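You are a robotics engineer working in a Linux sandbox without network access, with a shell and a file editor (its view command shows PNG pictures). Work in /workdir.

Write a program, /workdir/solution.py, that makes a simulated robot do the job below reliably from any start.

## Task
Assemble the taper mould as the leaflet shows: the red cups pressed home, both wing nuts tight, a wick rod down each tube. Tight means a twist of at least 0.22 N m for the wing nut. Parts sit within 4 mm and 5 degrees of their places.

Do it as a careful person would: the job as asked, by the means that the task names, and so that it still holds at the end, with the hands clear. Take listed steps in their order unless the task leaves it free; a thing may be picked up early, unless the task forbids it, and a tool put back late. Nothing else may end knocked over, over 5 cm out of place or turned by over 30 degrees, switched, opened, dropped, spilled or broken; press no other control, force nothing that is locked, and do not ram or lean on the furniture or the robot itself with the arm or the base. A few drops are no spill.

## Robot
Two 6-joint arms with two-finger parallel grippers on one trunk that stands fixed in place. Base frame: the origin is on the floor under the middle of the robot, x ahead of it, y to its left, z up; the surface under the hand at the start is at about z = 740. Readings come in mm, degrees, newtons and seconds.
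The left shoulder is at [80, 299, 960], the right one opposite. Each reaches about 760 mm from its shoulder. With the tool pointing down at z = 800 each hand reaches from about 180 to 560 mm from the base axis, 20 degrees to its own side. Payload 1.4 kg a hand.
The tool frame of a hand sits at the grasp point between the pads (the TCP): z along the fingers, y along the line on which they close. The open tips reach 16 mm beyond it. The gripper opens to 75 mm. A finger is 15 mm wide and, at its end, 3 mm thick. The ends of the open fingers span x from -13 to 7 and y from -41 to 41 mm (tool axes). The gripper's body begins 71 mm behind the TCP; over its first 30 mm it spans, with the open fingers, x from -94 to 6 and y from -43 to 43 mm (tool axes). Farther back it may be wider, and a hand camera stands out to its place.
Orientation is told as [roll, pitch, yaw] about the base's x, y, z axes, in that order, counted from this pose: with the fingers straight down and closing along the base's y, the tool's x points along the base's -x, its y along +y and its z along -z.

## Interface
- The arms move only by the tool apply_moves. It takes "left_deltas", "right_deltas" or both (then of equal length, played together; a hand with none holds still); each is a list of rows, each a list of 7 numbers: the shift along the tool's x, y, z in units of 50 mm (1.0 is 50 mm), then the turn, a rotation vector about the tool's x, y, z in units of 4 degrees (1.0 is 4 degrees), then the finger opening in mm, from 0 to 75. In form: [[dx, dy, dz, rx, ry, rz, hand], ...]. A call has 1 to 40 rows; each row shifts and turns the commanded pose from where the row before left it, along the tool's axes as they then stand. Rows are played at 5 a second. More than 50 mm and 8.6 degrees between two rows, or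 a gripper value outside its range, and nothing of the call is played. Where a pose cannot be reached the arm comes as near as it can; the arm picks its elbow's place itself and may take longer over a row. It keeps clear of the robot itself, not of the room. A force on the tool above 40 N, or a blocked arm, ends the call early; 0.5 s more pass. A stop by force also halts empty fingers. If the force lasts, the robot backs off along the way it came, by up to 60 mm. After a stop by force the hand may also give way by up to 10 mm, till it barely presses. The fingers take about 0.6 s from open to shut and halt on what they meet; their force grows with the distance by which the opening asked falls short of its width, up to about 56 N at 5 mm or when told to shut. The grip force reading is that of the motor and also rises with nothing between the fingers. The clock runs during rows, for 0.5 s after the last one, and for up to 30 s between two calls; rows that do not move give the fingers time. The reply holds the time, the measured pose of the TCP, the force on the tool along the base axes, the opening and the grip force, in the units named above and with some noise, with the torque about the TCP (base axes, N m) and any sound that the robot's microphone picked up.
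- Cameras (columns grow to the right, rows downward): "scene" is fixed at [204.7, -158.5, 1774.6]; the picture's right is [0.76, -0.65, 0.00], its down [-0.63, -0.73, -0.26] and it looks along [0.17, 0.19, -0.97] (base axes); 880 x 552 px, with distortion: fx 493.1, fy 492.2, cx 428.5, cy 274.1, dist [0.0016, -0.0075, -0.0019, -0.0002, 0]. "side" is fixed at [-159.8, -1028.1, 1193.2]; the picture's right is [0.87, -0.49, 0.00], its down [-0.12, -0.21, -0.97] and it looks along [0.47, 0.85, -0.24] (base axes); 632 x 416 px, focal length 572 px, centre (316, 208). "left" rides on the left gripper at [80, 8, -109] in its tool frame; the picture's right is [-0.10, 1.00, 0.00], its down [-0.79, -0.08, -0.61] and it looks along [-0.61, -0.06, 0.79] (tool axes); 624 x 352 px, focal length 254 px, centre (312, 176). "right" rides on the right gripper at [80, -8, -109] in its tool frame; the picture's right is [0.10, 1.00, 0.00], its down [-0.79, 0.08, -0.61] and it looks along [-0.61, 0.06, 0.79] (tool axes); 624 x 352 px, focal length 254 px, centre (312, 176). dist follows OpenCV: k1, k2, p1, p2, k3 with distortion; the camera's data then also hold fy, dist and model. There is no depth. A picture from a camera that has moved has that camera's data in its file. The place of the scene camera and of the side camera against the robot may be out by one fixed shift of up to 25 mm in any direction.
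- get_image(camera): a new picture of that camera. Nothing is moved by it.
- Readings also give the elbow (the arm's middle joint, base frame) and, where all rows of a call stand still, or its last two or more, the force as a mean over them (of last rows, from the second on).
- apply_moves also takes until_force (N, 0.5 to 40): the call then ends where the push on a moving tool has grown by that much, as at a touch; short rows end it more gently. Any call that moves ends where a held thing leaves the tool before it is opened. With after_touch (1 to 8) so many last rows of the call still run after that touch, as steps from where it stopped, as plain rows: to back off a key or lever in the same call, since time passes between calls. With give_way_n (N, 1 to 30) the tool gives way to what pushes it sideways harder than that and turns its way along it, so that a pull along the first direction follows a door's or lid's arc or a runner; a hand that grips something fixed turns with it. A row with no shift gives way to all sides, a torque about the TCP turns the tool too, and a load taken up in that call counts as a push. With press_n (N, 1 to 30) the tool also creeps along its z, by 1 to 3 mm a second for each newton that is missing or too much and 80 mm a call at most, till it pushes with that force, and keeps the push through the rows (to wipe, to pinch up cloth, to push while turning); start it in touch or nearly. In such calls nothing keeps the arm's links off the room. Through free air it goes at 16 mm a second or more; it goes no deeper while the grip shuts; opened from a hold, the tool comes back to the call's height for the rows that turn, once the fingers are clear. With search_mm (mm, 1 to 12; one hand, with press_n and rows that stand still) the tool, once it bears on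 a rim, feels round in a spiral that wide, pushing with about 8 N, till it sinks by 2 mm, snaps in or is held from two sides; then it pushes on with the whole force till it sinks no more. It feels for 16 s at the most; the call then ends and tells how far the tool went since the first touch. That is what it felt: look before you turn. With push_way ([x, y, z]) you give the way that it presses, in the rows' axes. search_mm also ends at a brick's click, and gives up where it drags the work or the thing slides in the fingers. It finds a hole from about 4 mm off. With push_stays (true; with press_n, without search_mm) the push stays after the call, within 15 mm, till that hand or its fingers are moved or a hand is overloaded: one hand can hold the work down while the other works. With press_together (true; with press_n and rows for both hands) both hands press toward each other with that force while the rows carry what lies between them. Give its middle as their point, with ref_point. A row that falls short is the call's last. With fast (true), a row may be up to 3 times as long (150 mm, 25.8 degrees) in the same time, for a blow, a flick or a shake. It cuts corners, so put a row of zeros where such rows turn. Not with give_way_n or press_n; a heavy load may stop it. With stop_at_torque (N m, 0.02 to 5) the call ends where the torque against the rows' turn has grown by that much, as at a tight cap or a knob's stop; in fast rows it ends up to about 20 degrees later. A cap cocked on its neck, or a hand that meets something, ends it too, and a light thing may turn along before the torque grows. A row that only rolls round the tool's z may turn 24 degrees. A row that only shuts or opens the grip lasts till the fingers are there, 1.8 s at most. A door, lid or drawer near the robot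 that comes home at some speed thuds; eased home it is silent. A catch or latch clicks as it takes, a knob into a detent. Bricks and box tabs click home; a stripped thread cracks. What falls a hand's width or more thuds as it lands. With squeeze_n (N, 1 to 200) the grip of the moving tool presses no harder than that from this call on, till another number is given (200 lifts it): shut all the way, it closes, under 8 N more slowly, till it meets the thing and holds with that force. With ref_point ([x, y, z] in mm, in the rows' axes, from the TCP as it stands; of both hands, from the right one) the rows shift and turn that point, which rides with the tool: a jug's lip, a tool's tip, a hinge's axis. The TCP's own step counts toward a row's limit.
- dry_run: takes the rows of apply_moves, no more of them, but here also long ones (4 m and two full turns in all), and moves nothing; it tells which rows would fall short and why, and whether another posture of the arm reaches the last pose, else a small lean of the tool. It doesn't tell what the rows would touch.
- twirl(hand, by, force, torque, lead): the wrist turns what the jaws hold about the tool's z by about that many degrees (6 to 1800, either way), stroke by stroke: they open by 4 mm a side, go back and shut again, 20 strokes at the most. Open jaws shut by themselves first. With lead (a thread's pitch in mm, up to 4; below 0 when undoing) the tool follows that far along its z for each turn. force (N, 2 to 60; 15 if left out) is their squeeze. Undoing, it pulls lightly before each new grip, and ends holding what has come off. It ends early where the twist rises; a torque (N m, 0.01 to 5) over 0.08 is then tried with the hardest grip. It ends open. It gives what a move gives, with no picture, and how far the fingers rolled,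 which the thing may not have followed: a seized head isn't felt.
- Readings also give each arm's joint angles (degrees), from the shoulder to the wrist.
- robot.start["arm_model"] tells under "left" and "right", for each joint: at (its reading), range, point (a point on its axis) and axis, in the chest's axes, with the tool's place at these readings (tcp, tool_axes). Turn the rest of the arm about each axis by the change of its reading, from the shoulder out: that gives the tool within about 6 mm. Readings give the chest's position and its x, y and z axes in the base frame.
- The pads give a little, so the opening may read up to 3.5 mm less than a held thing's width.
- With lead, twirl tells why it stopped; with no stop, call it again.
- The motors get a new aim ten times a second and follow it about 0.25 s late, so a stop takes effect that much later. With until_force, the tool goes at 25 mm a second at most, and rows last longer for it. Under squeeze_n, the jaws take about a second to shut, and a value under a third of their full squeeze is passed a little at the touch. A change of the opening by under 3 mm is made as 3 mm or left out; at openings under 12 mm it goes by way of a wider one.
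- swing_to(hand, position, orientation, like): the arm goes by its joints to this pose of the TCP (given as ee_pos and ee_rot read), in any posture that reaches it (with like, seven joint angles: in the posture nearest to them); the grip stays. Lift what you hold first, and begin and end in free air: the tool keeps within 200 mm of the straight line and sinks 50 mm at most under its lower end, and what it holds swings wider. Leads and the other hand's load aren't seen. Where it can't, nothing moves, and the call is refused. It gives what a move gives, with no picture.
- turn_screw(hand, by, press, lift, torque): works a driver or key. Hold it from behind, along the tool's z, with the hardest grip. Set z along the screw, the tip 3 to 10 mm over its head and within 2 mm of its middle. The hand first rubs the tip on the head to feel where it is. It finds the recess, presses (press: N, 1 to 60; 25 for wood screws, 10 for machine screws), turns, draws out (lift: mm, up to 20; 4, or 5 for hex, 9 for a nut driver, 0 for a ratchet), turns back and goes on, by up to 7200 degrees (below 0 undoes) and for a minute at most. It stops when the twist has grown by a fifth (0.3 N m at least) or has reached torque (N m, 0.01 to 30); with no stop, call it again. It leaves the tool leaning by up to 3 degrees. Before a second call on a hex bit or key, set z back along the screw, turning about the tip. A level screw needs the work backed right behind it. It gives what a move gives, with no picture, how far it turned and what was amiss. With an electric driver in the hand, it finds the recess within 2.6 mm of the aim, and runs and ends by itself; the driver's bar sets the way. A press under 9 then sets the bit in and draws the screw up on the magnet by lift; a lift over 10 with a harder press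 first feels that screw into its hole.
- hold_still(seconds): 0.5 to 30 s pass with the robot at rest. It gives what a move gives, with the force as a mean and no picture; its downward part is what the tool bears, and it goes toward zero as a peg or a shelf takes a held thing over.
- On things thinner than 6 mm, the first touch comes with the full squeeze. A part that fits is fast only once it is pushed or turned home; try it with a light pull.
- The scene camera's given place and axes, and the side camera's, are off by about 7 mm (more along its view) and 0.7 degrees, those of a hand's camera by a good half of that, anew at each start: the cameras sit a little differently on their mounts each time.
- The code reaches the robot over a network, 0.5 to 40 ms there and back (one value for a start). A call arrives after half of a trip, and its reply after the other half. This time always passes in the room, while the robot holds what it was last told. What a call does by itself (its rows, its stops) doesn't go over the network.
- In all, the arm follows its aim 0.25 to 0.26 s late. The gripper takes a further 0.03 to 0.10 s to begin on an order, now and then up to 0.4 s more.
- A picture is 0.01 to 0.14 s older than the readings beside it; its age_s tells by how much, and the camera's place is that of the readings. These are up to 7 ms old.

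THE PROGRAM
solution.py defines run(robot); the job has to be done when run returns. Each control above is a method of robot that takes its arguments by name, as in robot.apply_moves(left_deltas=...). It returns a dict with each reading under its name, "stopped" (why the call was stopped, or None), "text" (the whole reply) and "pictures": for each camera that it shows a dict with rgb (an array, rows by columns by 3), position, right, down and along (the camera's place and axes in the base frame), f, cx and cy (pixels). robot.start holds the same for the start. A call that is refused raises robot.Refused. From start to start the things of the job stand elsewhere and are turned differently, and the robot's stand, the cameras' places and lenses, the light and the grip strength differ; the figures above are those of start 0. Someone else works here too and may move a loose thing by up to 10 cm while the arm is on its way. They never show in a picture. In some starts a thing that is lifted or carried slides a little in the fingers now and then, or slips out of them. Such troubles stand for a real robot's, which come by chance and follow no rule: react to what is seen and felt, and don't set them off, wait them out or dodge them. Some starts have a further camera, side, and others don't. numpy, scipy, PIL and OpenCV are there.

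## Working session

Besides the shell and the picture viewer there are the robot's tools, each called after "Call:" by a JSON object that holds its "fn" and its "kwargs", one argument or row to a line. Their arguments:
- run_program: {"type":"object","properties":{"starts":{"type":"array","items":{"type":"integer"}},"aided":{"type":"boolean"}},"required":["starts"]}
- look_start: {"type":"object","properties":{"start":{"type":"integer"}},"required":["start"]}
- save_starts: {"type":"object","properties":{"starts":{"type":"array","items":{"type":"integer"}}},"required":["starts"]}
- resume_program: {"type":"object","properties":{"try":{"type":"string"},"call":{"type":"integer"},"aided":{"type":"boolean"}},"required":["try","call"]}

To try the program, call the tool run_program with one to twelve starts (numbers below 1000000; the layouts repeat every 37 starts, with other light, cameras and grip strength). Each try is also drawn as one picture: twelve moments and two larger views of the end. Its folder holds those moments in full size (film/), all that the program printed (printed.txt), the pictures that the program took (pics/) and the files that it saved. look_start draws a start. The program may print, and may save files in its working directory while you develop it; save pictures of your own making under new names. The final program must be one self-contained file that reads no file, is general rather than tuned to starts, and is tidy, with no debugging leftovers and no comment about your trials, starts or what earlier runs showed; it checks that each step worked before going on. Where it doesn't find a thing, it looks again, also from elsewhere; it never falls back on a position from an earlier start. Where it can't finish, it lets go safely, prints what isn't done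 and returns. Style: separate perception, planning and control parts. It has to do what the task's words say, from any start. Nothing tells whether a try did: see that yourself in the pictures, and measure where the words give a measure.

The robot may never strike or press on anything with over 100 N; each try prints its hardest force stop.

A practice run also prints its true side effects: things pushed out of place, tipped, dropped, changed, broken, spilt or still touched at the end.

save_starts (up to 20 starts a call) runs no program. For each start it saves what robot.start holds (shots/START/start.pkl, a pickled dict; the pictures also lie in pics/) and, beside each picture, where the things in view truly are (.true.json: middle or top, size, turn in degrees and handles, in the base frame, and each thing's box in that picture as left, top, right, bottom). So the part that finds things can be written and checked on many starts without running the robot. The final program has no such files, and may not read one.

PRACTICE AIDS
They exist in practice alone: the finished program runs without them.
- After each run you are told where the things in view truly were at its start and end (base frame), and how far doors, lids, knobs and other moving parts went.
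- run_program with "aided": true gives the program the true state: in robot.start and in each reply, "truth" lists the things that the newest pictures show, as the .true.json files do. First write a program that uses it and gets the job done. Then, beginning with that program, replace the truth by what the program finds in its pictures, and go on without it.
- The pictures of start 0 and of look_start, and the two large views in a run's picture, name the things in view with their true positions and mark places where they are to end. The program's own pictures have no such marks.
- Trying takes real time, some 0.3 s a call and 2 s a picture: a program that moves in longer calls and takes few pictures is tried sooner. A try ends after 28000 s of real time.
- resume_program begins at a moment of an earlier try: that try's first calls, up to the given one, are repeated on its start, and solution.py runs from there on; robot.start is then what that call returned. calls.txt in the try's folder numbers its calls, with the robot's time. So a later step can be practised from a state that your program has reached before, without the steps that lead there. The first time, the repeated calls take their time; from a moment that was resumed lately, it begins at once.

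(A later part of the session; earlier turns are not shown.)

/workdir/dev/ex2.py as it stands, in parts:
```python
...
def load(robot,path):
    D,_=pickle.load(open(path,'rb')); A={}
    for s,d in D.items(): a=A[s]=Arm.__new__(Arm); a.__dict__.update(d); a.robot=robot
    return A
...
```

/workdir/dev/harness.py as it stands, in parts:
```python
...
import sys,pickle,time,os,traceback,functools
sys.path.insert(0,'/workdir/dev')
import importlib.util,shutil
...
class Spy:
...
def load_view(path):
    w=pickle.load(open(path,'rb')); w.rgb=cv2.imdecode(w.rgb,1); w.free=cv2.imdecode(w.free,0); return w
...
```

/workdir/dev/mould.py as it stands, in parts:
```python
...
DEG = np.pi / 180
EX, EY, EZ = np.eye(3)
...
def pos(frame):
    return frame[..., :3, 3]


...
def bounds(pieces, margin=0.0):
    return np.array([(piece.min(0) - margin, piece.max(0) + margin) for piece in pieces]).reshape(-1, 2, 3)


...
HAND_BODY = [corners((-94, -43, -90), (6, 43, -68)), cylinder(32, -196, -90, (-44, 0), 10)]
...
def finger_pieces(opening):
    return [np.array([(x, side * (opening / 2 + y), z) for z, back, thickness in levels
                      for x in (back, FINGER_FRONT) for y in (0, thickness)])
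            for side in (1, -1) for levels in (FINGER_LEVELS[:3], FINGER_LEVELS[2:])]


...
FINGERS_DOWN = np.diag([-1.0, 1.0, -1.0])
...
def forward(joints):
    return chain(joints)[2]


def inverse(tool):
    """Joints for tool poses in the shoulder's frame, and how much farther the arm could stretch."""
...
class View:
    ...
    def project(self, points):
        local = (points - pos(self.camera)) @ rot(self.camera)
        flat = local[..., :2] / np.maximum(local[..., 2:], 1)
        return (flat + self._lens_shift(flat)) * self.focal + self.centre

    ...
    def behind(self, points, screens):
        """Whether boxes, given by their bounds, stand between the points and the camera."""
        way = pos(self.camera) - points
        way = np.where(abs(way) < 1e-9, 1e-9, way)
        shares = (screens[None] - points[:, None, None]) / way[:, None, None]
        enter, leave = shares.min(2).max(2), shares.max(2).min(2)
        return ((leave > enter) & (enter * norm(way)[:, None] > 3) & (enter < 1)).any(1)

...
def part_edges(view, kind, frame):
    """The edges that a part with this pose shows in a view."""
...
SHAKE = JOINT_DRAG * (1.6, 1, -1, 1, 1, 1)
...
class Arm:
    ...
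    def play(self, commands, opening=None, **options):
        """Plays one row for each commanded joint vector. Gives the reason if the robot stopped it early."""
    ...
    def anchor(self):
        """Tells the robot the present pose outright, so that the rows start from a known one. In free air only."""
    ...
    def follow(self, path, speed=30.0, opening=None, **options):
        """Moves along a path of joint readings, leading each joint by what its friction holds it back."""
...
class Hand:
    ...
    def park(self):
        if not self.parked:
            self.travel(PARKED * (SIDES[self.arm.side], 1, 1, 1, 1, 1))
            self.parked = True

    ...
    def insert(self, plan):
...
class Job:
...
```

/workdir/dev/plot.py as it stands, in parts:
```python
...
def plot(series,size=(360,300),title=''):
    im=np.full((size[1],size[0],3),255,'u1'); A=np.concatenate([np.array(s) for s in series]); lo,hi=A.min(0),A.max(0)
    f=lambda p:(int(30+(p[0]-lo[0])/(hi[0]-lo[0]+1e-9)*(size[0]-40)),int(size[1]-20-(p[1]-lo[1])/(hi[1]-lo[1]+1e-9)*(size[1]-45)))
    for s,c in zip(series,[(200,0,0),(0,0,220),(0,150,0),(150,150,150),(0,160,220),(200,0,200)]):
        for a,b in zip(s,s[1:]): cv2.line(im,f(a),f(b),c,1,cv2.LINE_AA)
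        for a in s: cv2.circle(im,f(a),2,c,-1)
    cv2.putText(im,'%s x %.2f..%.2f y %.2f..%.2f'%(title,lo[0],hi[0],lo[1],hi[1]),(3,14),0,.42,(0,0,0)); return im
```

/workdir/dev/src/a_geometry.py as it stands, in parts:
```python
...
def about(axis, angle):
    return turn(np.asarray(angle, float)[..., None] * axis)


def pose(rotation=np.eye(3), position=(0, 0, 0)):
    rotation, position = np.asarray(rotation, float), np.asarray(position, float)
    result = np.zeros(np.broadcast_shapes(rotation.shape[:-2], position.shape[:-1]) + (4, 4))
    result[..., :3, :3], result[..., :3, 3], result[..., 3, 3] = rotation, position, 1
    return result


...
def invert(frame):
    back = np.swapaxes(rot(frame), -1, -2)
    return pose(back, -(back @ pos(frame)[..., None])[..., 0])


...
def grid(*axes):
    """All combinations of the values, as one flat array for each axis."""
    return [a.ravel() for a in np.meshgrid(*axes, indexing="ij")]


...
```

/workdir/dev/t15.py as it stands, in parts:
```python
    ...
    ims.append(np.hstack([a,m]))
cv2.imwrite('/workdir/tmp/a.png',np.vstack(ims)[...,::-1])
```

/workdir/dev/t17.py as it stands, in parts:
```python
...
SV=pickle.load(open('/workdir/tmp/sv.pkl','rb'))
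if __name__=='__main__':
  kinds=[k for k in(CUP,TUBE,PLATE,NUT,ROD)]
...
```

```bash
cd /workdir; grep -E "crept|pressed|settled|INTERR|!!" runs/011_start21/log.txt | cut -c1-130 | sed -n '1,50p'
cat > dev/hv.py <<'E'
"""show held views: hv.py run n n n"""
from harness import *
def heldview(w,fit=True,scale=2):
    im=cv2.resize(w.rgb,None,fx=scale,fy=scale,interpolation=cv2.INTER_CUBIC)
    if w.hold:
        kind,grip=w.hold; c=copy.copy(w); c.camera=w.seat
        e=part_edges(c,kind,invert(grip)); e=e[~c.behind(e[:,0],bounds(finger_pieces(w.width)+HAND_BODY))]
        for a in ((c.project(e[:,0])+.5)*scale).astype(int): cv2.circle(im,tuple(a.tolist()),1,(0,255,255),-1)
    return im
def grid_sheet(ims,n,name='/workdir/tmp/a.png'):
    ims=list(ims)
    while len(ims)%n: ims.append(ims[0]*0)
    cv2.imwrite(name,np.vstack([np.hstack(ims[i:i+n]) for i in range(0,len(ims),n)])[...,::-1])
if __name__=='__main__':
    ims=[]
    for a in sys.argv[1:]:
        if not a.isdigit(): run=a; continue
        w=load_view(f'/workdir/runs/{run}/views/{int(a):03d}.pkl'); im=heldview(w)[160:560,424:824].copy(); cv2.putText(im,a,(2,14),0,.5,(255,255,0)); ims.append(im)
    grid_sheet(ims,min(4,len(ims)))
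E
cd tmp; python3 ../dev/hv.py 011_start10 16 18 23 25 63 65 57 59
```

```text
  41   84   settled [-0.9  1.  -0.8] tcp [ 60.5 344.6 800. ] sl 0 F [ 0.8 -0.2  0.5] M [ 0 -2 -4] w 47.9 g 0
  42   86   crept [0.6 1.4 2.4] tcp [ 61.9 345.  789.2] sl 0 F [0.5 0.4 0.3] M [0 0 4] w 47.9 g 0
  51  104   settled [-0.7  2.1 -1.7] tcp [ -0.9  81.1 818.4] sl 4 F [ 0.3 -0.1 -1.1] M [ 0 -1 -1] w 23.4 g 11
  56  112   settled [0.2 0.2 1.8] tcp [ -0.3  79.7 822. ] sl 3 F [ 0.2  0.7 -0.4] M [ 1 -1 -1] w 23.4 g 11
  58  116   crept [ 2.  -1.6  4.4] tcp [  1.4  78.1 804.1] sl 3 F [0.2 0.4 2.7] M [-1 -8 -2] w 30.6 g 14
  61  120    !!  heard: snap
  62  122   pressed True tcp [  0.9  79.5 802.3] sl 3 F [ 0.1 -0.5  0.1] M [ 11 -10  -6] w 31.0 g 48
  71  135   settled [-0.9  1.6 -0.5] tcp [-102.5  159.9  800.1] sl 7 F [ 1.  -0.3  0.9] M [-2  0  1] w 47.9 g 0
  72  137   crept [-0.9  1.6  0.6] tcp [-102.5  159.9  787.2] sl 7 F [1.  0.6 0.2] M [0 0 2] w 47.9 g 0
  79  149   settled [0.6 0.4 0. ] tcp [ -3.5 -22.2 819.7] sl 5 F [-2.2  0.4 -0.7] M [ 1 -2  2] w 23.4 g 11
  84  158   settled [-0.5 -0.5 -0.2] tcp [ -5.  -23.1 820.5] sl 3 F [-1.8  1.4 -1.1] M [ 0 -4  2] w 23.4 g 11
  86  162   crept [ 2.  -1.   9.2] tcp [ -2.9 -23.3 809.2] sl 4 F [ 0.7 -0.8  3.6] M [ 4  4 -1] w 23.4 g 11
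  93  171   pressed False tcp [ -1.3 -27.4 804.1] sl 5 F [-1.   1.  -0.8] M [ 2 -1  1] w 20.2 g 39
 102  183   settled [-1.4 -0.6 -3.4] tcp [156.4 315.8 796.8] sl 15 F [ 0.  -0.3  0.1] M [ 1 -4 -2] w 48.2 g 0
 103  185   crept [1.1 1.9 4.5] tcp [158.9 318.3 790.8] sl 16 F [-0.4  0.3  0.4] M [-1  2 -2] w 48.2 g 0
 112  202   settled [ 0.1  2.  -2. ] tcp [ -2.3  29.3 818.7] sl 13 F [ 1.1 -1.1 -1.5] M [ 1 -2  1] w 23.8 g 10
 117  211   settled [ 1.8  1.9 -1.1] tcp [ -0.6  28.4 819.6] sl 11 F [-0.2  0.1  0.2] M [ 0 -2  1] w 23.8 g 10
 119  215   crept [ 2.2 -1.7  7.6] tcp [ -0.1  24.5 807.2] sl 12 F [-1.1  0.6  2.1] M [-3  0  2] w 31.0 g 14
 124  221    !!  heard: snap
 125  223   pressed True tcp [ -0.4  27.  804.9] sl 11 F [ 1.5 -0.3  0.2] M [ -4 -10   2] w 31.0 g 47
 134  236   settled [ 2.  -1.9  0.8] tcp [156.3 414.6 780.3] sl 21 F [1.7 0.4 0.6] M [ 1  3 -1] w 47.9 g 0
 135  239   crept [2.5 0.1 2.4] tcp [156.7 416.5 767.8] sl 21 F [0.8 0.  0.6] M [ 1 -1  3] w 47.9 g 0
 141  253   settled [0.4 4.8 1. ] tcp [-121.9 -106.   795.7] sl 51 F [ 0.  -0.4 -0.3] M [-4 -5  0] w 24.8 g 7
 142  255   crept [-0.9  4.6 -0.1] tcp [-123.2 -106.3  784.7] sl 51 F [-0.1  1.3 -0.2] M [-1  1 -4] w 24.8 g 8
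 151  274   settled [ 1.4 -0.8 -0.3] tcp [-121.1 -109.9  800.4] sl 0 F [1.2 1.  0.4] M [-3  3 -1] w 47.9 g 0
 152  276   crept [ 0.5 -0.7  2.4] tcp [-122.  -109.7  789. ] sl 0 F [0.3 0.6 0.6] M [ 0 -3 -2] w 47.9 g 0
 160  289   settled [-0.  -0.1 -0.2] tcp [ -0.4 -78.9 817.4] sl 3 F [ 0.1  0.3 -0.3] M [3 1 0] w 31.0 g 15
 162  293   crept [ 1.5 -1.4  7.5] tcp [  1.6 -79.9 803.4] sl 3 F [-1.7 -1.9  2. ] M [3 4 0] w 31.0 g 14
 165  297    !!  heard: snap
 166  298   pressed True tcp [  0.  -79.9 801.6] sl 3 F [-1.2  0.5 -0.3] M [ -8 -28   5] w 31.0 g 48
 175  309   settled [ 0.8 -0.5  0.5] tcp [-104.2   -0.9  835.9] sl 0 F [-0.1 -0.5  0.6] M [ 1  3 -2] w 40.0 g 0
 176  311   crept [ 2.1 -0.5  3. ] tcp [-102.8   -0.9  824.4] sl 0 F [-0.3 -0.4  0.4] M [ 1  1 -2] w 40.0 g 0
 185  326   settled [ 1.9  0.2 -0.3] tcp [ -0.6 -78.9 873.9] sl 1 F [ 0.3  0.5 -0.3] M [ 2 -3 -3] w 23.0 g 23
 187  329   crept [ 0.4 -0.4  4.1] tcp [ -2.4 -80.1 856.2] sl 1 F [0.9 0.5 0.4] M [ 0  1 -1] w 23.0 g 23
 190  334   pressed False tcp [ -2.  -79.3 855.9] sl 2 F [3.5 1.5 0.3] M [ 2  0 -1] w 23.0 g 22
 199  350   settled [-0.7  0.  -2. ] tcp [-110.7   75.1  833.8] sl 0 F [-0.8 -0.1 -0.1] M [-2  1  0] w 38.9 g 0
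 200  352   crept [ 1.9 -1.5  3.5] tcp [-108.1   73.6  825.3] sl 0 F [0.4 0.3 0.9] M [0 2 1] w 38.9 g 0
 209  367   settled [-1.7  2.  -2.3] tcp [ -2.7  80.3 874.5] sl 1 F [ 0.5 -0.9 -0.2] M [-1  0 -2] w 23.0 g 24
 214  376   settled [ 0.6 -0.1 -0.4] tcp [ -2.   78.6 876.1] sl 2 F [ 2.1 -0.5  0.5] M [ 1 -3  1] w 23.0 g 23
 216  380   crept [-1.9 -0.7 12.2] tcp [ -3.3  77.6 864.8] sl 2 F [-0.7  0.3  2.7] M [2 2 2] w 23.0 g 23
 219  384   pressed False tcp [ -2.5  78.5 864.6] sl 2 F [-1.5 -0.1 -0.6] M [-3 -2 -2] w 23.0 g 23
 228  395   settled [ 0.4 -1.3 -0.2] tcp [ 58.7 201.8 835. ] sl 0 F [ 2.1 -0.1 -0.1] M [ 1  2 -1] w 40.0 g 0
 229  397   crept [-0.1  0.6  3.3] tcp [ 58.2 203.7 824.4] sl 0 F [-1.1  0.4  0. ] M [ 1 -3  0] w 40.0 g 0
 238  413   settled [-0.8  2.5 -1.5] tcp [ -4.   30.4 873.7] sl 1 F [-0.4 -0.9  0. ] M [3 1 1] w 23.0 g 23
 243  422   settled [-1.4 -0.1 -0.3] tcp [ -4.8  28.2 875.1] sl 1 F [ 1.1 -1.1 -0.9] M [ 5  1 -2] w 23.0 g 23
 245  426   crept [ 0.8 -0.8  3.3] tcp [ -2.9  27.6 854.8] sl 1 F [ 0.5 -0.2  2.1] M [-1  4  0] w 23.0 g 24
 248  430   pressed False tcp [ -2.1  26.9 854.4] sl 2 F [ 0.9 -0.4  0.4] M [-3 -1 -1] w 23.0 g 23
 257  442   settled [-0.4 -1.5 -1.4] tcp [-63.4 370.5 833.8] sl 7 F [-0.2 -0.8 -0.7] M [-2 -2 -2] w 40.0 g 0
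 258  444   crept [2.7 0.3 3.9] tcp [-60.3 372.3 825.2] sl 8 F [ 1.1 -0.2  0.6] M [-2  2  3] w 40.0 g 0
 266  460   settled [-0.1  0.3 -0.7] tcp [ -1.5 -24.5 876.1] sl 8 F [ 1.9 -1.2  0.5] M [-4  0  3] w 23.0 g 23
```

View /workdir/tmp/a.png

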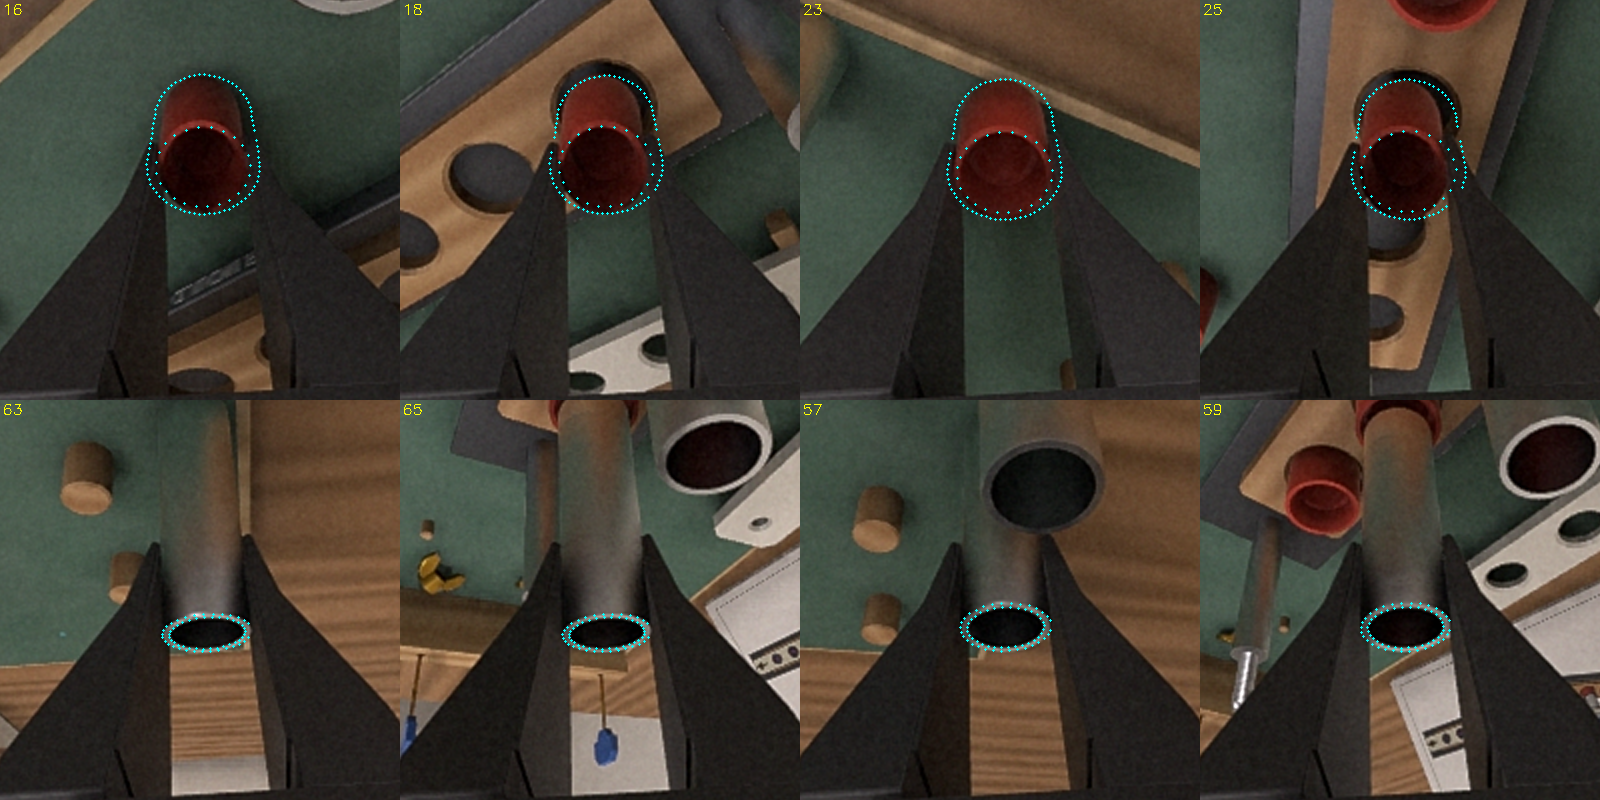

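```bash
cd /workdir/tmp; cat > ../dev/r1.py <<'E'
from harness import *
np.set_printoptions(precision=2,suppress=True,linewidth=220)
R=pickle.load(open(f'/workdir/runs/{sys.argv[1]}/rec.pkl','rb'))
for c,t,s,cmd,q,b,F,M,w,T in R:
    if int(sys.argv[2])<=c<=int(sys.argv[3]): print(c,s[0],'lag',(cmd-q)/DEG,'bias',b/DEG,'miss',(q-(cmd-b))/DEG,pos(T).round(1),F)
E
python3 ../dev/r1.py 011_start21 46 62; python3 ../dev/r1.py 011_start21 108 125
```

```text
46 l lag [-0.22  0.47  0.81 -0.38 -0.11 -0.42] bias [-0.05  0.13  0.3  -0.09 -0.04 -0.05] miss [ 0.17 -0.34 -0.51  0.29  0.07  0.37] [ -0.8  78.5 822.6] [ 0.  -0.3  0.8]
48 l lag [ 0.02 -0.13 -0.09 -0.16 -0.06 -0.  ] bias [-0.05  0.13  0.3  -0.09 -0.04 -0.05] miss [-0.07  0.26  0.39  0.06  0.02 -0.05] [ -3.4  80.4 816.8] [-1.3 -0.5  0.1]
49 l lag [-0.11 -0.34  0.06 -0.2   0.   -0.01] bias [ 0.01 -0.08 -0.02 -0.14 -0.06 -0.01] miss [ 0.12  0.26 -0.08  0.07 -0.06  0.  ] [ -0.3  80.7 818.4] [0.8 0.4 0.3]
50 l lag [-0.04 -0.46  0.11 -0.09 -0.15  0.06] bias [-0.06 -0.24  0.03 -0.18 -0.02 -0.01] miss [-0.02  0.22 -0.08 -0.09  0.13 -0.07] [  0.2  79.7 818.5] [ 2.8 -1.   0.5]
51 l lag [-0.12 -0.42 -0.19 -0.03 -0.12  0.01] bias [-0.05 -0.37  0.08 -0.13 -0.1   0.03] miss [ 0.07  0.06  0.26 -0.1   0.02  0.03] [ -0.9  81.1 818.4] [ 0.3 -0.1 -1.1]
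53 l lag [-0.06 -0.21 -0.32 -0.02 -0.25  0.02] bias [-0.09 -0.4  -0.07 -0.07 -0.11  0.02] miss [-0.03 -0.19  0.25 -0.05  0.13 -0.01] [ -0.8  80.5 820.4] [ 0.2 -0.9 -0.3]
54 l lag [-0.03 -0.07 -0.24  0.06 -0.19  0.02] bias [-0.07 -0.25 -0.26 -0.04 -0.22  0.02] miss [-0.04 -0.18 -0.02 -0.1  -0.03  0.  ] [  0.3  79.  821.2] [ 0.3 -0.9 -0.1]
55 l lag [-0.08  0.03 -0.33  0.14 -0.12  0.05] bias [-0.05 -0.14 -0.25  0.02 -0.2   0.02] miss [ 0.03 -0.17  0.08 -0.12 -0.08 -0.03] [  0.3  79.8 821. ] [-1.   0.5 -0.1]
56 l lag [-0.07  0.15 -0.23 -0.07 -0.08  0.01] bias [-0.06 -0.04 -0.29  0.08 -0.15  0.04] miss [ 0.   -0.19 -0.06  0.15 -0.07  0.03] [ -0.3  79.7 822. ] [ 0.2  0.7 -0.4]
58 l lag [-0.06  0.72 -0.26  0.15  0.12  0.03] bias [-0.07  0.07 -0.25 -0.01 -0.11  0.02] miss [-0.01 -0.65  0.   -0.16 -0.23 -0.01] [  1.4  78.1 804.1] [0.2 0.4 2.7]
59 l lag [-0.08  0.73 -0.29  0.23  0.12  0.04] bias [-0.07  0.07 -0.25 -0.01 -0.11  0.02] miss [ 0.01 -0.66  0.04 -0.24 -0.23 -0.02] [  1.8  78.3 804. ] [-0.2  0.9  3. ]
60 l lag [ 0.06  3.97  1.63 -4.34 -0.29  0.03] bias [-0.07  0.07 -0.25 -0.01 -0.11  0.02] miss [-0.13 -3.9  -1.88  4.33  0.18 -0.01] [  1.4  76.3 801.9] [ 0.6  0.1 15.1]
61 l lag [-0.07  5.81  2.31 -6.51 -0.3   0.1 ] bias [-0.07  0.07 -0.25 -0.01 -0.11  0.02] miss [ 0.   -5.74 -2.56  6.5   0.19 -0.08] [  1.   78.3 800.6] [ 0.  -0.2 20.3]
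62 l lag [-0.14 -0.05 -0.41  0.04 -0.01  0.1 ] bias [-0.07  0.07 -0.25 -0.01 -0.11  0.02] miss [ 0.07  0.13  0.16 -0.05 -0.11 -0.08] [  0.9  79.5 802.3] [ 0.1 -0.5  0.1]
109 l lag [-0.14  0.05  0.04 -0.21  0.01  0.12] bias [ 0.08 -0.35  0.98 -0.56 -0.03  0.08] miss [ 0.22 -0.4   0.94 -0.35 -0.04 -0.04] [ -3.9  31.3 819.7] [-0.2  0.4  1.1]
110 l lag [-0.06 -0.04  0.01 -0.29 -0.05 -0.08] bias [-0.1  -0.03  0.23 -0.28  0.    0.11] miss [-0.04  0.    0.23  0.01  0.05  0.19] [ -3.7  28.4 819.6] [-1.3  2.2 -1. ]
111 l lag [-0.07 -0.26  0.35 -0.21 -0.06  0.06] bias [-0.07 -0.03  0.1  -0.29 -0.03 -0.  ] miss [-0.01  0.23 -0.25 -0.08  0.03 -0.07] [ -1.2  27.2 820. ] [-0.6  0.2 -0.1]
112 l lag [-0.18 -0.4   0.2  -0.23 -0.02  0.02] bias [-0.07 -0.17  0.26 -0.25 -0.05  0.04] miss [ 0.11  0.23  0.05 -0.02 -0.03  0.02] [ -2.3  29.3 818.7] [ 1.1 -1.1 -1.5]
114 l lag [-0.18  0.15  0.07  0.01 -0.04  0.12] bias [-0.13 -0.31  0.22 -0.24 -0.03  0.03] miss [ 0.04 -0.46  0.16 -0.24  0.01 -0.09] [ -0.5  27.  823.7] [-0.6  0.6  0.3]
115 l lag [-0.16  0.11  0.16 -0.41  0.08  0.12] bias [-0.17  0.06  0.09 -0.04 -0.04  0.1 ] miss [-0.01 -0.05 -0.06  0.37 -0.12 -0.02] [ -3.   27.5 821.6] [ 1.1 -0.1 -0.3]
116 l lag [-0.2  -0.11  0.06 -0.13 -0.06  0.2 ] bias [-0.16  0.09  0.13 -0.26  0.03  0.11] miss [ 0.04  0.2   0.07 -0.13  0.09 -0.09] [ -1.8  28.3 819. ] [-0.5 -1.3  0. ]
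117 l lag [-0.31 -0.3   0.32 -0.21 -0.11  0.16] bias [-0.18 -0.03  0.09 -0.19 -0.03  0.17] miss [ 0.13  0.27 -0.23  0.03  0.08  0.01] [ -0.6  28.4 819.6] [-0.2  0.1  0.2]
119 l lag [-0.13  0.52  0.75 -0.77 -0.11  0.09] bias [-0.26 -0.19  0.23 -0.2  -0.07  0.16] miss [-0.14 -0.72 -0.52  0.57  0.03  0.08] [ -0.1  24.5 807.2] [-1.1  0.6  2.1]
120 l lag [-0.18  0.52  0.75 -0.77 -0.08  0.07] bias [-0.26 -0.19  0.23 -0.2  -0.07  0.16] miss [-0.08 -0.72 -0.52  0.57  0.    0.09] [  0.2  25.  807.2] [ 0.7 -0.1  3.2]
121 l lag [-0.38  4.02  2.65  0.36 -0.66  0.33] bias [-0.26 -0.19  0.23 -0.2  -0.07  0.16] miss [ 0.12 -4.21 -2.43 -0.57  0.58 -0.16] [ -0.2  26.  805.2] [-1.4  0.9 13.6]
122 l lag [-0.21  6.1   3.64  0.75 -0.97  0.39] bias [-0.26 -0.19  0.23 -0.2  -0.07  0.16] miss [-0.06 -6.29 -3.41 -0.95  0.9  -0.22] [ -1.6  25.1 804.4] [ 0.   1.1 19.7]
123 l lag [-0.21  7.52  4.09  0.96 -1.22  0.43] bias [-0.26 -0.19  0.23 -0.2  -0.07  0.16] miss [-0.05 -7.72 -3.86 -1.16  1.14 -0.27] [ -3.6  26.5 802.4] [ 0.6 -0.2 24.3]
124 l lag [-0.24  8.32  4.55  1.08 -1.4   0.58] bias [-0.26 -0.19  0.23 -0.2  -0.07  0.16] miss [-0.02 -8.52 -4.32 -1.28  1.32 -0.41] [ -5.4  28.2 798.8] [ 2.   2.  27.1]
125 l lag [-0.39 -0.31 -0.01 -0.13 -0.1   0.28] bias [-0.26 -0.19  0.23 -0.2  -0.07  0.16] miss [ 0.13  0.12  0.23 -0.08  0.02 -0.12] [ -0.4  27.  804.9] [ 1.5 -0.3  0.2]
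```

```bash
cd /workdir; cat > solution.py <<'E'
import sys
sys.path.insert(0,'/workdir/dev')
from harness import *
def alt(a): return np.asarray(a)*(-1.0)**np.arange(len(a))
SCH={'d7':np.r_[alt(np.linspace(1.5,.6,7)),0],'d10':np.r_[alt(np.linspace(2.5,.8,10)),0],'d14':np.r_[alt(np.linspace(3,.6,14)),0],
 'd6':np.r_[alt(np.linspace(2.5,1.2,6)),0],'slow':np.r_[np.repeat(alt(np.linspace(1.6,.7,6)),2),0],
 'one4':np.r_[-2,-2,np.linspace(-2,1,5)[1:]],'one8':np.r_[-2,-2,np.linspace(-2,1,9)[1:]],'step':np.r_[-2,-2,1,1]}
def run(robot):
    job=Job(Spy(robot)); rng=np.random.default_rng(1); out={}
    for h in job.hands.values(): h.arm.anchor(); h.park()
    a=job.hands['left'].arm
    for pi,p in enumerate(((400,0,900),(330,-300,900))):
        p=np.array(p,float); q=inverse(pose(about(EZ,np.arctan2(p[1],p[0]))@FINGERS_DOWN,p-[0,0,960]))[0]
        a.follow(np.linspace(a.joints,q,10)[1:],35)
        for name,s in SCH.items():
            for n in range(7):
                off=rng.uniform(-1,1,6)*DEG*1.3
                a.play([q+off,q+off,*(q+s[:,None]*SHAKE)]); out.setdefault((pi,name),[]).append((a.joints-q,pos(forward(a.joints))-pos(forward(q))))
    pickle.dump(out,open('out.pkl','wb'))
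E
```

```text
(no output)
```

Call:
{"fn": "run_program", "kwargs": {
  "starts": [21,10,47]
}}

```text
start 21: the program ran to its end; ended at 330 s after 118 calls; force stops 0; side effects: none; picture: runs/012_start21/film.png
truly, at the start (base frame, mm): mould tube middle [307.0, 32.0, 794.0], turned -78.0 degrees; wick rod middle [314.0, -290.0, 810.0], turned -90.0 degrees; mould tube middle [302.0, 103.0, 794.0], turned 42.0 degrees; wick rod middle [384.0, -291.0, 810.0], turned -90.0 degrees; mould tube middle [350.0, 403.0, 794.0], turned 107.0 degrees; wick rod middle [454.0, -290.0, 810.0], turned -90.0 degrees; mould tube middle [471.0, 233.0, 794.0], turned 96.0 degrees; wick rod middle [526.0, -290.0, 810.0], turned -90.0 degrees; guide plate middle [537.0, 30.0, 771.0], turned -90.0 degrees; tip cup middle [310.0, 187.0, 768.0], turned 26.0 degrees; tip cup middle [472.0, 374.0, 768.0], turned 51.0 degrees; tip cup middle [568.0, 440.0, 756.0], turned 0.0 degrees; tip cup middle [571.0, 347.0, 768.0], turned 150.0 degrees; wing nut middle [306.0, -217.0, 760.0], turned 176.0 degrees; wing nut middle [364.0, -210.0, 760.0], turned 123.0 degrees; mould base middle [410.0, 30.0, 812.0], turned -90.0 degrees
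truly, at the end (base frame, mm): mould tube middle [307.0, 32.0, 794.0], turned -78.0 degrees; wick rod middle [314.0, -290.0, 810.0], turned -90.0 degrees; mould tube middle [302.0, 103.0, 794.0], turned 42.0 degrees; wick rod middle [384.0, -291.0, 810.0], turned -90.0 degrees; mould tube middle [350.0, 403.0, 794.0], turned 107.0 degrees; wick rod middle [454.0, -290.0, 810.0], turned -90.0 degrees; mould tube middle [471.0, 233.0, 794.0], turned 96.0 degrees; wick rod middle [526.0, -290.0, 810.0], turned -90.0 degrees; guide plate middle [537.0, 30.0, 771.0], turned -90.0 degrees; tip cup middle [310.0, 187.0, 768.0], turned 26.0 degrees; tip cup middle [472.0, 374.0, 768.0], turned 51.0 degrees; tip cup middle [568.0, 440.0, 756.0], turned 0.0 degrees; tip cup middle [571.0, 347.0, 768.0], turned 150.0 degrees; wing nut middle [306.0, -217.0, 760.0], turned 176.0 degrees; wing nut middle [364.0, -210.0, 760.0], turned 123.0 degrees; mould base middle [410.0, 30.0, 812.0], turned -90.0 degrees

start 10: the program ran to its end; ended at 327 s after 118 calls; force stops 0; side effects: none; picture: runs/012_start10/film.png
truly, at the start (base frame, mm): mould tube middle [316.0, 139.0, 794.0], turned -107.0 degrees; wick rod middle [364.0, -289.0, 810.0], turned -90.0 degrees; mould tube middle [420.0, 390.0, 794.0], turned 165.0 degrees; wick rod middle [434.0, -290.0, 810.0], turned -90.0 degrees; mould tube middle [327.0, 198.0, 794.0], turned -40.0 degrees; wick rod middle [504.0, -290.0, 810.0], turned -90.0 degrees; mould tube middle [467.0, 391.0, 794.0], turned -138.0 degrees; wick rod middle [576.0, -290.0, 810.0], turned -90.0 degrees; guide plate middle [587.0, 30.0, 771.0], turned -90.0 degrees; tip cup middle [326.0, 260.0, 768.0], turned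 -70.0 degrees; tip cup middle [371.0, -63.0, 768.0], turned -24.0 degrees; tip cup middle [616.0, 292.0, 768.0], turned -66.0 degrees; tip cup middle [363.0, 81.0, 768.0], turned -9.0 degrees; wing nut middle [435.0, -241.0, 760.0], turned 135.0 degrees; wing nut middle [504.0, -230.0, 760.0], turned 17.0 degrees; mould base middle [460.0, 30.0, 812.0], turned -90.0 degrees
truly, at the end (base frame, mm): mould tube middle [316.0, 139.0, 794.0], turned -107.0 degrees; wick rod middle [364.0, -289.0, 810.0], turned -90.0 degrees; mould tube middle [420.0, 390.0, 794.0], turned 165.0 degrees; wick rod middle [434.0, -290.0, 810.0], turned -90.0 degrees; mould tube middle [327.0, 198.0, 794.0], turned -40.0 degrees; wick rod middle [504.0, -290.0, 810.0], turned -90.0 degrees; mould tube middle [467.0, 391.0, 794.0], turned -138.0 degrees; wick rod middle [576.0, -290.0, 810.0], turned -90.0 degrees; guide plate middle [587.0, 30.0, 771.0], turned -90.0 degrees; tip cup middle [326.0, 260.0, 768.0], turned -70.0 degrees; tip cup middle [371.0, -63.0, 768.0], turned -24.0 degrees; tip cup middle [616.0, 292.0, 768.0], turned -66.0 degrees; tip cup middle [363.0, 81.0, 768.0], turned -9.0 degrees; wing nut middle [435.0, -241.0, 760.0], turned 135.0 degrees; wing nut middle [504.0, -230.0, 760.0], turned 17.0 degrees; mould base middle [460.0, 30.0, 812.0], turned -90.0 degrees

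start 47: the program ran to its end; ended at 323 s after 118 calls; force stops 0; side effects: none; picture: runs/012_start47/film.png
truly, at the start (base frame, mm): mould tube middle [316.0, 139.0, 794.0], turned -107.0 degrees; wick rod middle [364.0, -290.0, 810.0], turned -90.0 degrees; mould tube middle [420.0, 390.0, 794.0], turned 165.0 degrees; wick rod middle [434.0, -291.0, 810.0], turned -90.0 degrees; mould tube middle [327.0, 198.0, 794.0], turned -40.0 degrees; wick rod middle [504.0, -290.0, 810.0], turned -90.0 degrees; mould tube middle [467.0, 391.0, 794.0], turned -138.0 degrees; wick rod middle [576.0, -290.0, 810.0], turned -90.0 degrees; guide plate middle [587.0, 30.0, 771.0], turned -90.0 degrees; tip cup middle [326.0, 260.0, 768.0], turned -70.0 degrees; tip cup middle [371.0, -63.0, 768.0], turned -24.0 degrees; tip cup middle [616.0, 292.0, 768.0], turned -66.0 degrees; tip cup middle [363.0, 81.0, 768.0], turned -9.0 degrees; wing nut middle [435.0, -241.0, 760.0], turned 135.0 degrees; wing nut middle [504.0, -230.0, 760.0], turned 17.0 degrees; mould base middle [460.0, 30.0, 812.0], turned -90.0 degrees
truly, at the end (base frame, mm): mould tube middle [316.0, 139.0, 794.0], turned -107.0 degrees; wick rod middle [364.0, -290.0, 810.0], turned -90.0 degrees; mould tube middle [420.0, 390.0, 794.0], turned 165.0 degrees; wick rod middle [434.0, -291.0, 810.0], turned -90.0 degrees; mould tube middle [327.0, 198.0, 794.0], turned -40.0 degrees; wick rod middle [504.0, -290.0, 810.0], turned -90.0 degrees; mould tube middle [467.0, 391.0, 794.0], turned -138.0 degrees; wick rod middle [576.0, -290.0, 810.0], turned -90.0 degrees; guide plate middle [587.0, 30.0, 771.0], turned -90.0 degrees; tip cup middle [326.0, 260.0, 768.0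], turned -70.0 degrees; tip cup middle [371.0, -63.0, 768.0], turned -24.0 degrees; tip cup middle [616.0, 292.0, 768.0], turned -66.0 degrees; tip cup middle [363.0, 81.0, 768.0], turned -9.0 degrees; wing nut middle [435.0, -241.0, 760.0], turned 135.0 degrees; wing nut middle [504.0, -230.0, 760.0], turned 17.0 degrees; mould base middle [460.0, 30.0, 812.0], turned -90.0 degrees
```

```bash
cd /workdir/tmp; cat > ../dev/r2.py <<'E'
from harness import *
import glob
np.set_printoptions(precision=2,suppress=True,linewidth=220)
for r in sorted(glob.glob(f'/workdir/runs/{sys.argv[1]}_*')):
    print(r)
    for k,L in pickle.load(open(r+'/out.pkl','rb')).items():
        q=np.array([x[0] for x in L])/DEG; p=np.array([x[1] for x in L]); print(k[0],f'{k[1]:5s}','mean',q.mean(0),'sd',q.std(0),'xyz sd',p.std(0))
E
python3 ../dev/r2.py 012
```

```text
/workdir/runs/012_start10
0 d7    mean [ 0.15  0.13  0.05 -0.07 -0.03 -0.07] sd [0.09 0.07 0.14 0.13 0.05 0.04] xyz sd [0.66 0.59 0.89]
0 d10   mean [ 0.17  0.1   0.13 -0.15  0.02 -0.1 ] sd [0.05 0.16 0.16 0.12 0.11 0.05] xyz sd [0.5  0.29 0.68]
0 d14   mean [ 0.02  0.15  0.19 -0.22  0.07  0.1 ] sd [0.09 0.06 0.1  0.11 0.05 0.07] xyz sd [0.32 0.58 0.47]
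0 d6    mean [-0.1   0.24  0.05 -0.28  0.11  0.25] sd [0.08 0.12 0.17 0.14 0.06 0.08] xyz sd [0.51 0.5  0.46]
0 slow  mean [-0.1   0.44 -0.6   0.3   0.1   0.32] sd [0.06 0.12 0.38 0.26 0.08 0.09] xyz sd [0.9  0.52 1.09]
0 one4  mean [ 0.04  0.43 -1.08  0.44  0.21  0.47] sd [0.07 0.17 0.36 0.22 0.1  0.09] xyz sd [0.67 0.38 0.68]
0 one8  mean [ 0.09  0.84 -1.52  0.49  0.35  0.43] sd [0.09 0.21 0.27 0.18 0.13 0.09] xyz sd [0.47 0.4  0.42]
0 step  mean [ 0.03  0.99 -1.9   0.78  0.47  0.51] sd [0.07 0.11 0.17 0.11 0.09 0.07] xyz sd [0.55 0.39 0.8 ]
1 d7    mean [ 0.45  2.17 -3.52 -0.26  0.49  0.  ] sd [0.06 0.31 0.46 0.08 0.09 0.1 ] xyz sd [1.18 1.33 1.63]
1 d10   mean [ 0.41  2.04 -3.01 -0.19  0.46  0.06] sd [0.04 0.2  0.36 0.07 0.07 0.07] xyz sd [1.16 1.18 2.15]
1 d14   mean [ 0.27  2.12 -2.8  -0.14  0.61  0.32] sd [0.04 0.2  0.45 0.07 0.08 0.09] xyz sd [1.32 1.19 1.54]
1 d6    mean [ 0.39  1.5  -1.43 -0.09  0.58  0.29] sd [0.09 0.25 0.65 0.06 0.1  0.08] xyz sd [1.38 1.53 0.99]
1 slow  mean [ 0.41  1.05 -0.75 -0.03  0.68  0.35] sd [0.04 0.16 0.3  0.04 0.04 0.07] xyz sd [0.76 0.74 1.55]
1 one4  mean [ 0.53  1.06 -1.18 -0.11  0.69  0.35] sd [0.07 0.28 0.59 0.1  0.08 0.08] xyz sd [1.23 1.13 0.73]
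1 one8  mean [ 0.5   0.8  -0.74 -0.16  0.9   0.64] sd [0.02 0.25 0.47 0.21 0.14 0.1 ] xyz sd [0.68 0.53 0.56]
1 step  mean [ 0.38  0.74 -0.72 -0.26  0.98  0.84] sd [0.07 0.29 0.54 0.24 0.09 0.15] xyz sd [0.64 0.9  1.67]
/workdir/runs/012_start21
0 d7    mean [ 0.02  0.38 -0.23  0.13  0.08 -0.02] sd [0.1  0.04 0.19 0.12 0.08 0.1 ] xyz sd [0.6  0.72 0.71]
0 d10   mean [ 0.01  0.32 -0.23  0.1   0.1  -0.1 ] sd [0.09 0.17 0.19 0.1  0.07 0.07] xyz sd [0.76 0.47 0.76]
0 d14   mean [-0.03  0.25  0.03 -0.13  0.13  0.08] sd [0.14 0.15 0.13 0.14 0.1  0.17] xyz sd [0.45 0.83 0.88]
0 d6    mean [-0.01  0.37 -0.2  -0.04  0.2   0.11] sd [0.07 0.17 0.28 0.25 0.   0.1 ] xyz sd [0.42 0.51 1.06]
0 slow  mean [-0.06  0.59 -0.63  0.21  0.21  0.29] sd [0.06 0.14 0.29 0.24 0.07 0.03] xyz sd [0.52 0.49 0.74]
0 one4  mean [ 0.06  0.79 -1.25  0.57  0.29  0.38] sd [0.06 0.25 0.33 0.24 0.1  0.09] xyz sd [0.5  0.3  0.54]
0 one8  mean [ 0.15  1.14 -1.7   0.64  0.36  0.41] sd [0.05 0.24 0.38 0.25 0.17 0.15] xyz sd [0.71 0.48 0.62]
0 step  mean [ 0.15  1.15 -1.87  0.61  0.43  0.37] sd [0.08 0.23 0.49 0.37 0.09 0.13] xyz sd [0.66 0.5  0.97]
1 d7    mean [ 0.51  2.2  -3.18  1.17  0.39 -0.16] sd [0.03 0.18 0.63 0.39 0.06 0.06] xyz sd [0.66 0.42 2.12]
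1 d10   mean [ 0.41  1.96 -2.29  0.73  0.4  -0.11] sd [0.05 0.18 0.61 0.41 0.07 0.1 ] xyz sd [0.47 0.54 1.86]
1 d14   mean [ 0.43  1.8  -1.97  0.51  0.5   0.05] sd [0.09 0.23 0.39 0.31 0.1  0.13] xyz sd [0.57 0.37 1.03]
1 d6    mean [ 0.45  1.41 -1.05 -0.01  0.48  0.11] sd [0.08 0.3  0.41 0.21 0.11 0.08] xyz sd [0.73 0.66 1.88]
1 slow  mean [ 0.53  0.96 -0.1  -0.35  0.57  0.09] sd [0.04 0.12 0.36 0.26 0.07 0.03] xyz sd [0.53 0.45 1.  ]
1 one4  mean [ 0.6   0.81 -0.54 -0.    0.57  0.14] sd [0.07 0.3  0.54 0.4  0.07 0.09] xyz sd [0.43 0.4  1.01]
1 one8  mean [ 0.59  0.65 -0.28 -0.31  0.7   0.25] sd [0.04 0.38 0.55 0.4  0.08 0.07] xyz sd [0.62 0.6  1.36]
1 step  mean [ 0.48  1.01 -0.86 -0.03  0.9   0.49] sd [0.1  0.24 0.5  0.3  0.11 0.06] xyz sd [0.54 0.92 0.88]
/workdir/runs/012_start47
0 d7    mean [ 0.04  0.18  0.09 -0.03  0.03  0.03] sd [0.05 0.11 0.2  0.11 0.09 0.07] xyz sd [0.72 0.33 0.91]
0 d10   mean [ 0.    0.1   0.17 -0.09  0.04  0.01] sd [0.07 0.21 0.24 0.18 0.09 0.03] xyz sd [0.39 0.4  1.05]
0 d14   mean [-0.17  0.19 -0.02 -0.1   0.12  0.29] sd [0.13 0.2  0.26 0.17 0.08 0.13] xyz sd [0.5  0.82 0.81]
0 d6    mean [-0.25  0.41 -0.02 -0.25  0.16  0.35] sd [0.12 0.14 0.22 0.13 0.12 0.07] xyz sd [0.56 0.64 0.48]
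0 slow  mean [-0.28  0.64 -0.85  0.41  0.13  0.47] sd [0.05 0.09 0.29 0.23 0.07 0.11] xyz sd [0.51 0.28 1.2 ]
0 one4  mean [-0.11  0.69 -1.37  0.55  0.28  0.64] sd [0.08 0.18 0.32 0.15 0.09 0.14] xyz sd [0.87 0.48 0.62]
0 one8  mean [-0.02  1.23 -1.93  0.76  0.31  0.56] sd [0.08 0.23 0.31 0.23 0.13 0.11] xyz sd [0.51 0.51 0.38]
0 step  mean [-0.08  1.14 -1.85  0.65  0.35  0.61] sd [0.04 0.32 0.47 0.24 0.09 0.1 ] xyz sd [0.91 0.46 0.89]
1 d7    mean [ 0.44  3.1  -4.53 -0.45  0.36 -0.01] sd [0.07 0.11 0.61 0.13 0.05 0.08] xyz sd [2.16 1.66 2.58]
1 d10   mean [ 0.46  2.38 -3.79 -0.31  0.36  0.03] sd [0.04 0.13 0.59 0.08 0.05 0.03] xyz sd [1.84 1.52 2.06]
1 d14   mean [ 0.4   2.58 -3.33 -0.23  0.53  0.27] sd [0.05 0.43 0.7  0.14 0.07 0.1 ] xyz sd [1.9  1.96 2.23]
1 d6    mean [ 0.42  1.78 -1.67 -0.12  0.6   0.25] sd [0.11 0.29 0.72 0.07 0.07 0.05] xyz sd [2.15 1.6  2.21]
1 slow  mean [ 0.47  0.99 -0.46 -0.27  0.63  0.33] sd [0.07 0.24 0.7  0.24 0.1  0.09] xyz sd [1.18 1.11 1.82]
1 one4  mean [ 0.56  0.9  -0.78 -0.21  0.6   0.35] sd [0.05 0.35 0.68 0.21 0.08 0.08] xyz sd [1.27 1.04 0.49]
1 one8  mean [ 0.56  1.02 -0.9  -0.11  0.77  0.51] sd [0.1  0.24 0.41 0.11 0.14 0.13] xyz sd [0.72 1.09 0.81]
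1 step  mean [ 0.47  0.73 -0.35 -0.4   0.94  0.62] sd [0.08 0.33 0.59 0.31 0.08 0.11] xyz sd [0.49 0.67 0.99]
```

```bash
cd /workdir/tmp; python3 - <<'E'
import pickle,numpy as np
np.set_printoptions(precision=1,suppress=True,linewidth=250)
M=[pickle.load(open(f'/workdir/runs/012_start{s}/out.pkl','rb')) for s in(10,21,47)]
import matplotlib; matplotlib.use('Agg'); import matplotlib.pyplot as P
f,A=P.subplots(3,3,figsize=(15,9))
for m in M:
    q=np.array([np.r_[np.degrees(x[0]),x[1]] for k,L in m.items() for x in L])
    for i,a in enumerate(A.ravel()): a.plot(q[:,i],'.-'); a.set_title('az sh el pitch lean roll x y z'.split()[i]); a.set_xticks(np.arange(0,113,7)); a.grid(True)
P.tight_layout(); P.savefig('/workdir/tmp/a.png',dpi=80)
E
```

```text
Traceback (most recent call last):
  File "<stdin>", line 4, in <module>
ModuleNotFoundError: No module named 'matplotlib'
```

View /workdir/tmp/a.png

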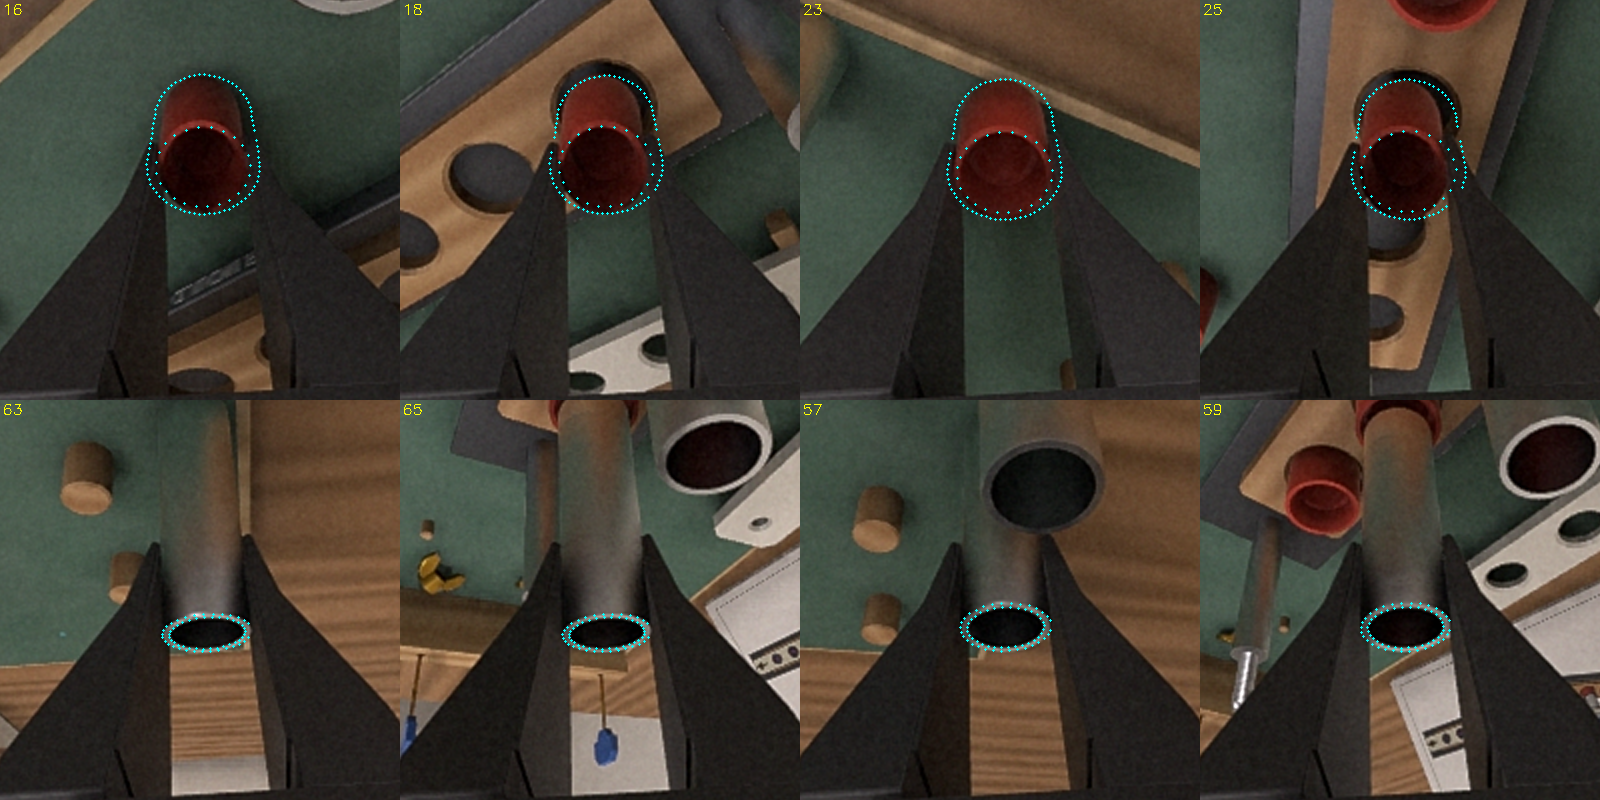

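```bash
cd /workdir/tmp; cat > ../dev/pl.py <<'E'
import numpy as np,cv2
def panel(series,title='',W=440,H=220,xs=None):
    im=np.full((H,W,3),255,np.uint8); lo=min(np.min(s) for s in series); hi=max(np.max(s) for s in series)+1e-9
    for i,s in enumerate(series):
        x=np.arange(len(s)) if xs is None else np.asarray(xs[i]); x0,x1=(0,max(map(len,series))) if xs is None else (min(map(np.min,xs)),max(map(np.max,xs)))
        P=np.c_[(x-x0)/(x1-x0)*(W-10)+5,H-10-(np.asarray(s)-lo)/(hi-lo)*(H-30)].astype(np.int32); c=[(200,0,0),(0,140,0),(0,0,220),(150,0,150),(0,140,140),(0,0,0)][i%6]
        if xs is None: cv2.polylines(im,[P],False,c,1,cv2.LINE_AA)
        else:
            for p in P: cv2.circle(im,tuple(p.tolist()),1,c,-1)
    cv2.putText(im,f'{title} [{lo:.2f},{hi:.2f}]',(4,13),0,.45,(0,0,0)); cv2.rectangle(im,(0,0),(W-1,H-1),(150,150,150)); return im
def show(ims,n=3):
    ims=list(ims)
    while len(ims)%n: ims.append(ims[0]*0)
    cv2.imwrite('/workdir/tmp/a.png',np.vstack([np.hstack(ims[i:i+n]) for i in range(0,len(ims),n)]))
E
python3 - <<'E'
import sys; sys.path.insert(0,'/workdir/dev')
from pl import *
import pickle
M=[pickle.load(open(f'/workdir/runs/012_start{s}/out.pkl','rb')) for s in(10,21,47)]
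Q=[np.array([np.r_[np.degrees(x[0]),x[1]] for k,L in m.items() for x in L]) for m in M]
show([panel([q[:,i] for q in Q],n) for i,n in enumerate('az sh el pitch lean roll x y z'.split())])
E
```

```text
(no output)
```

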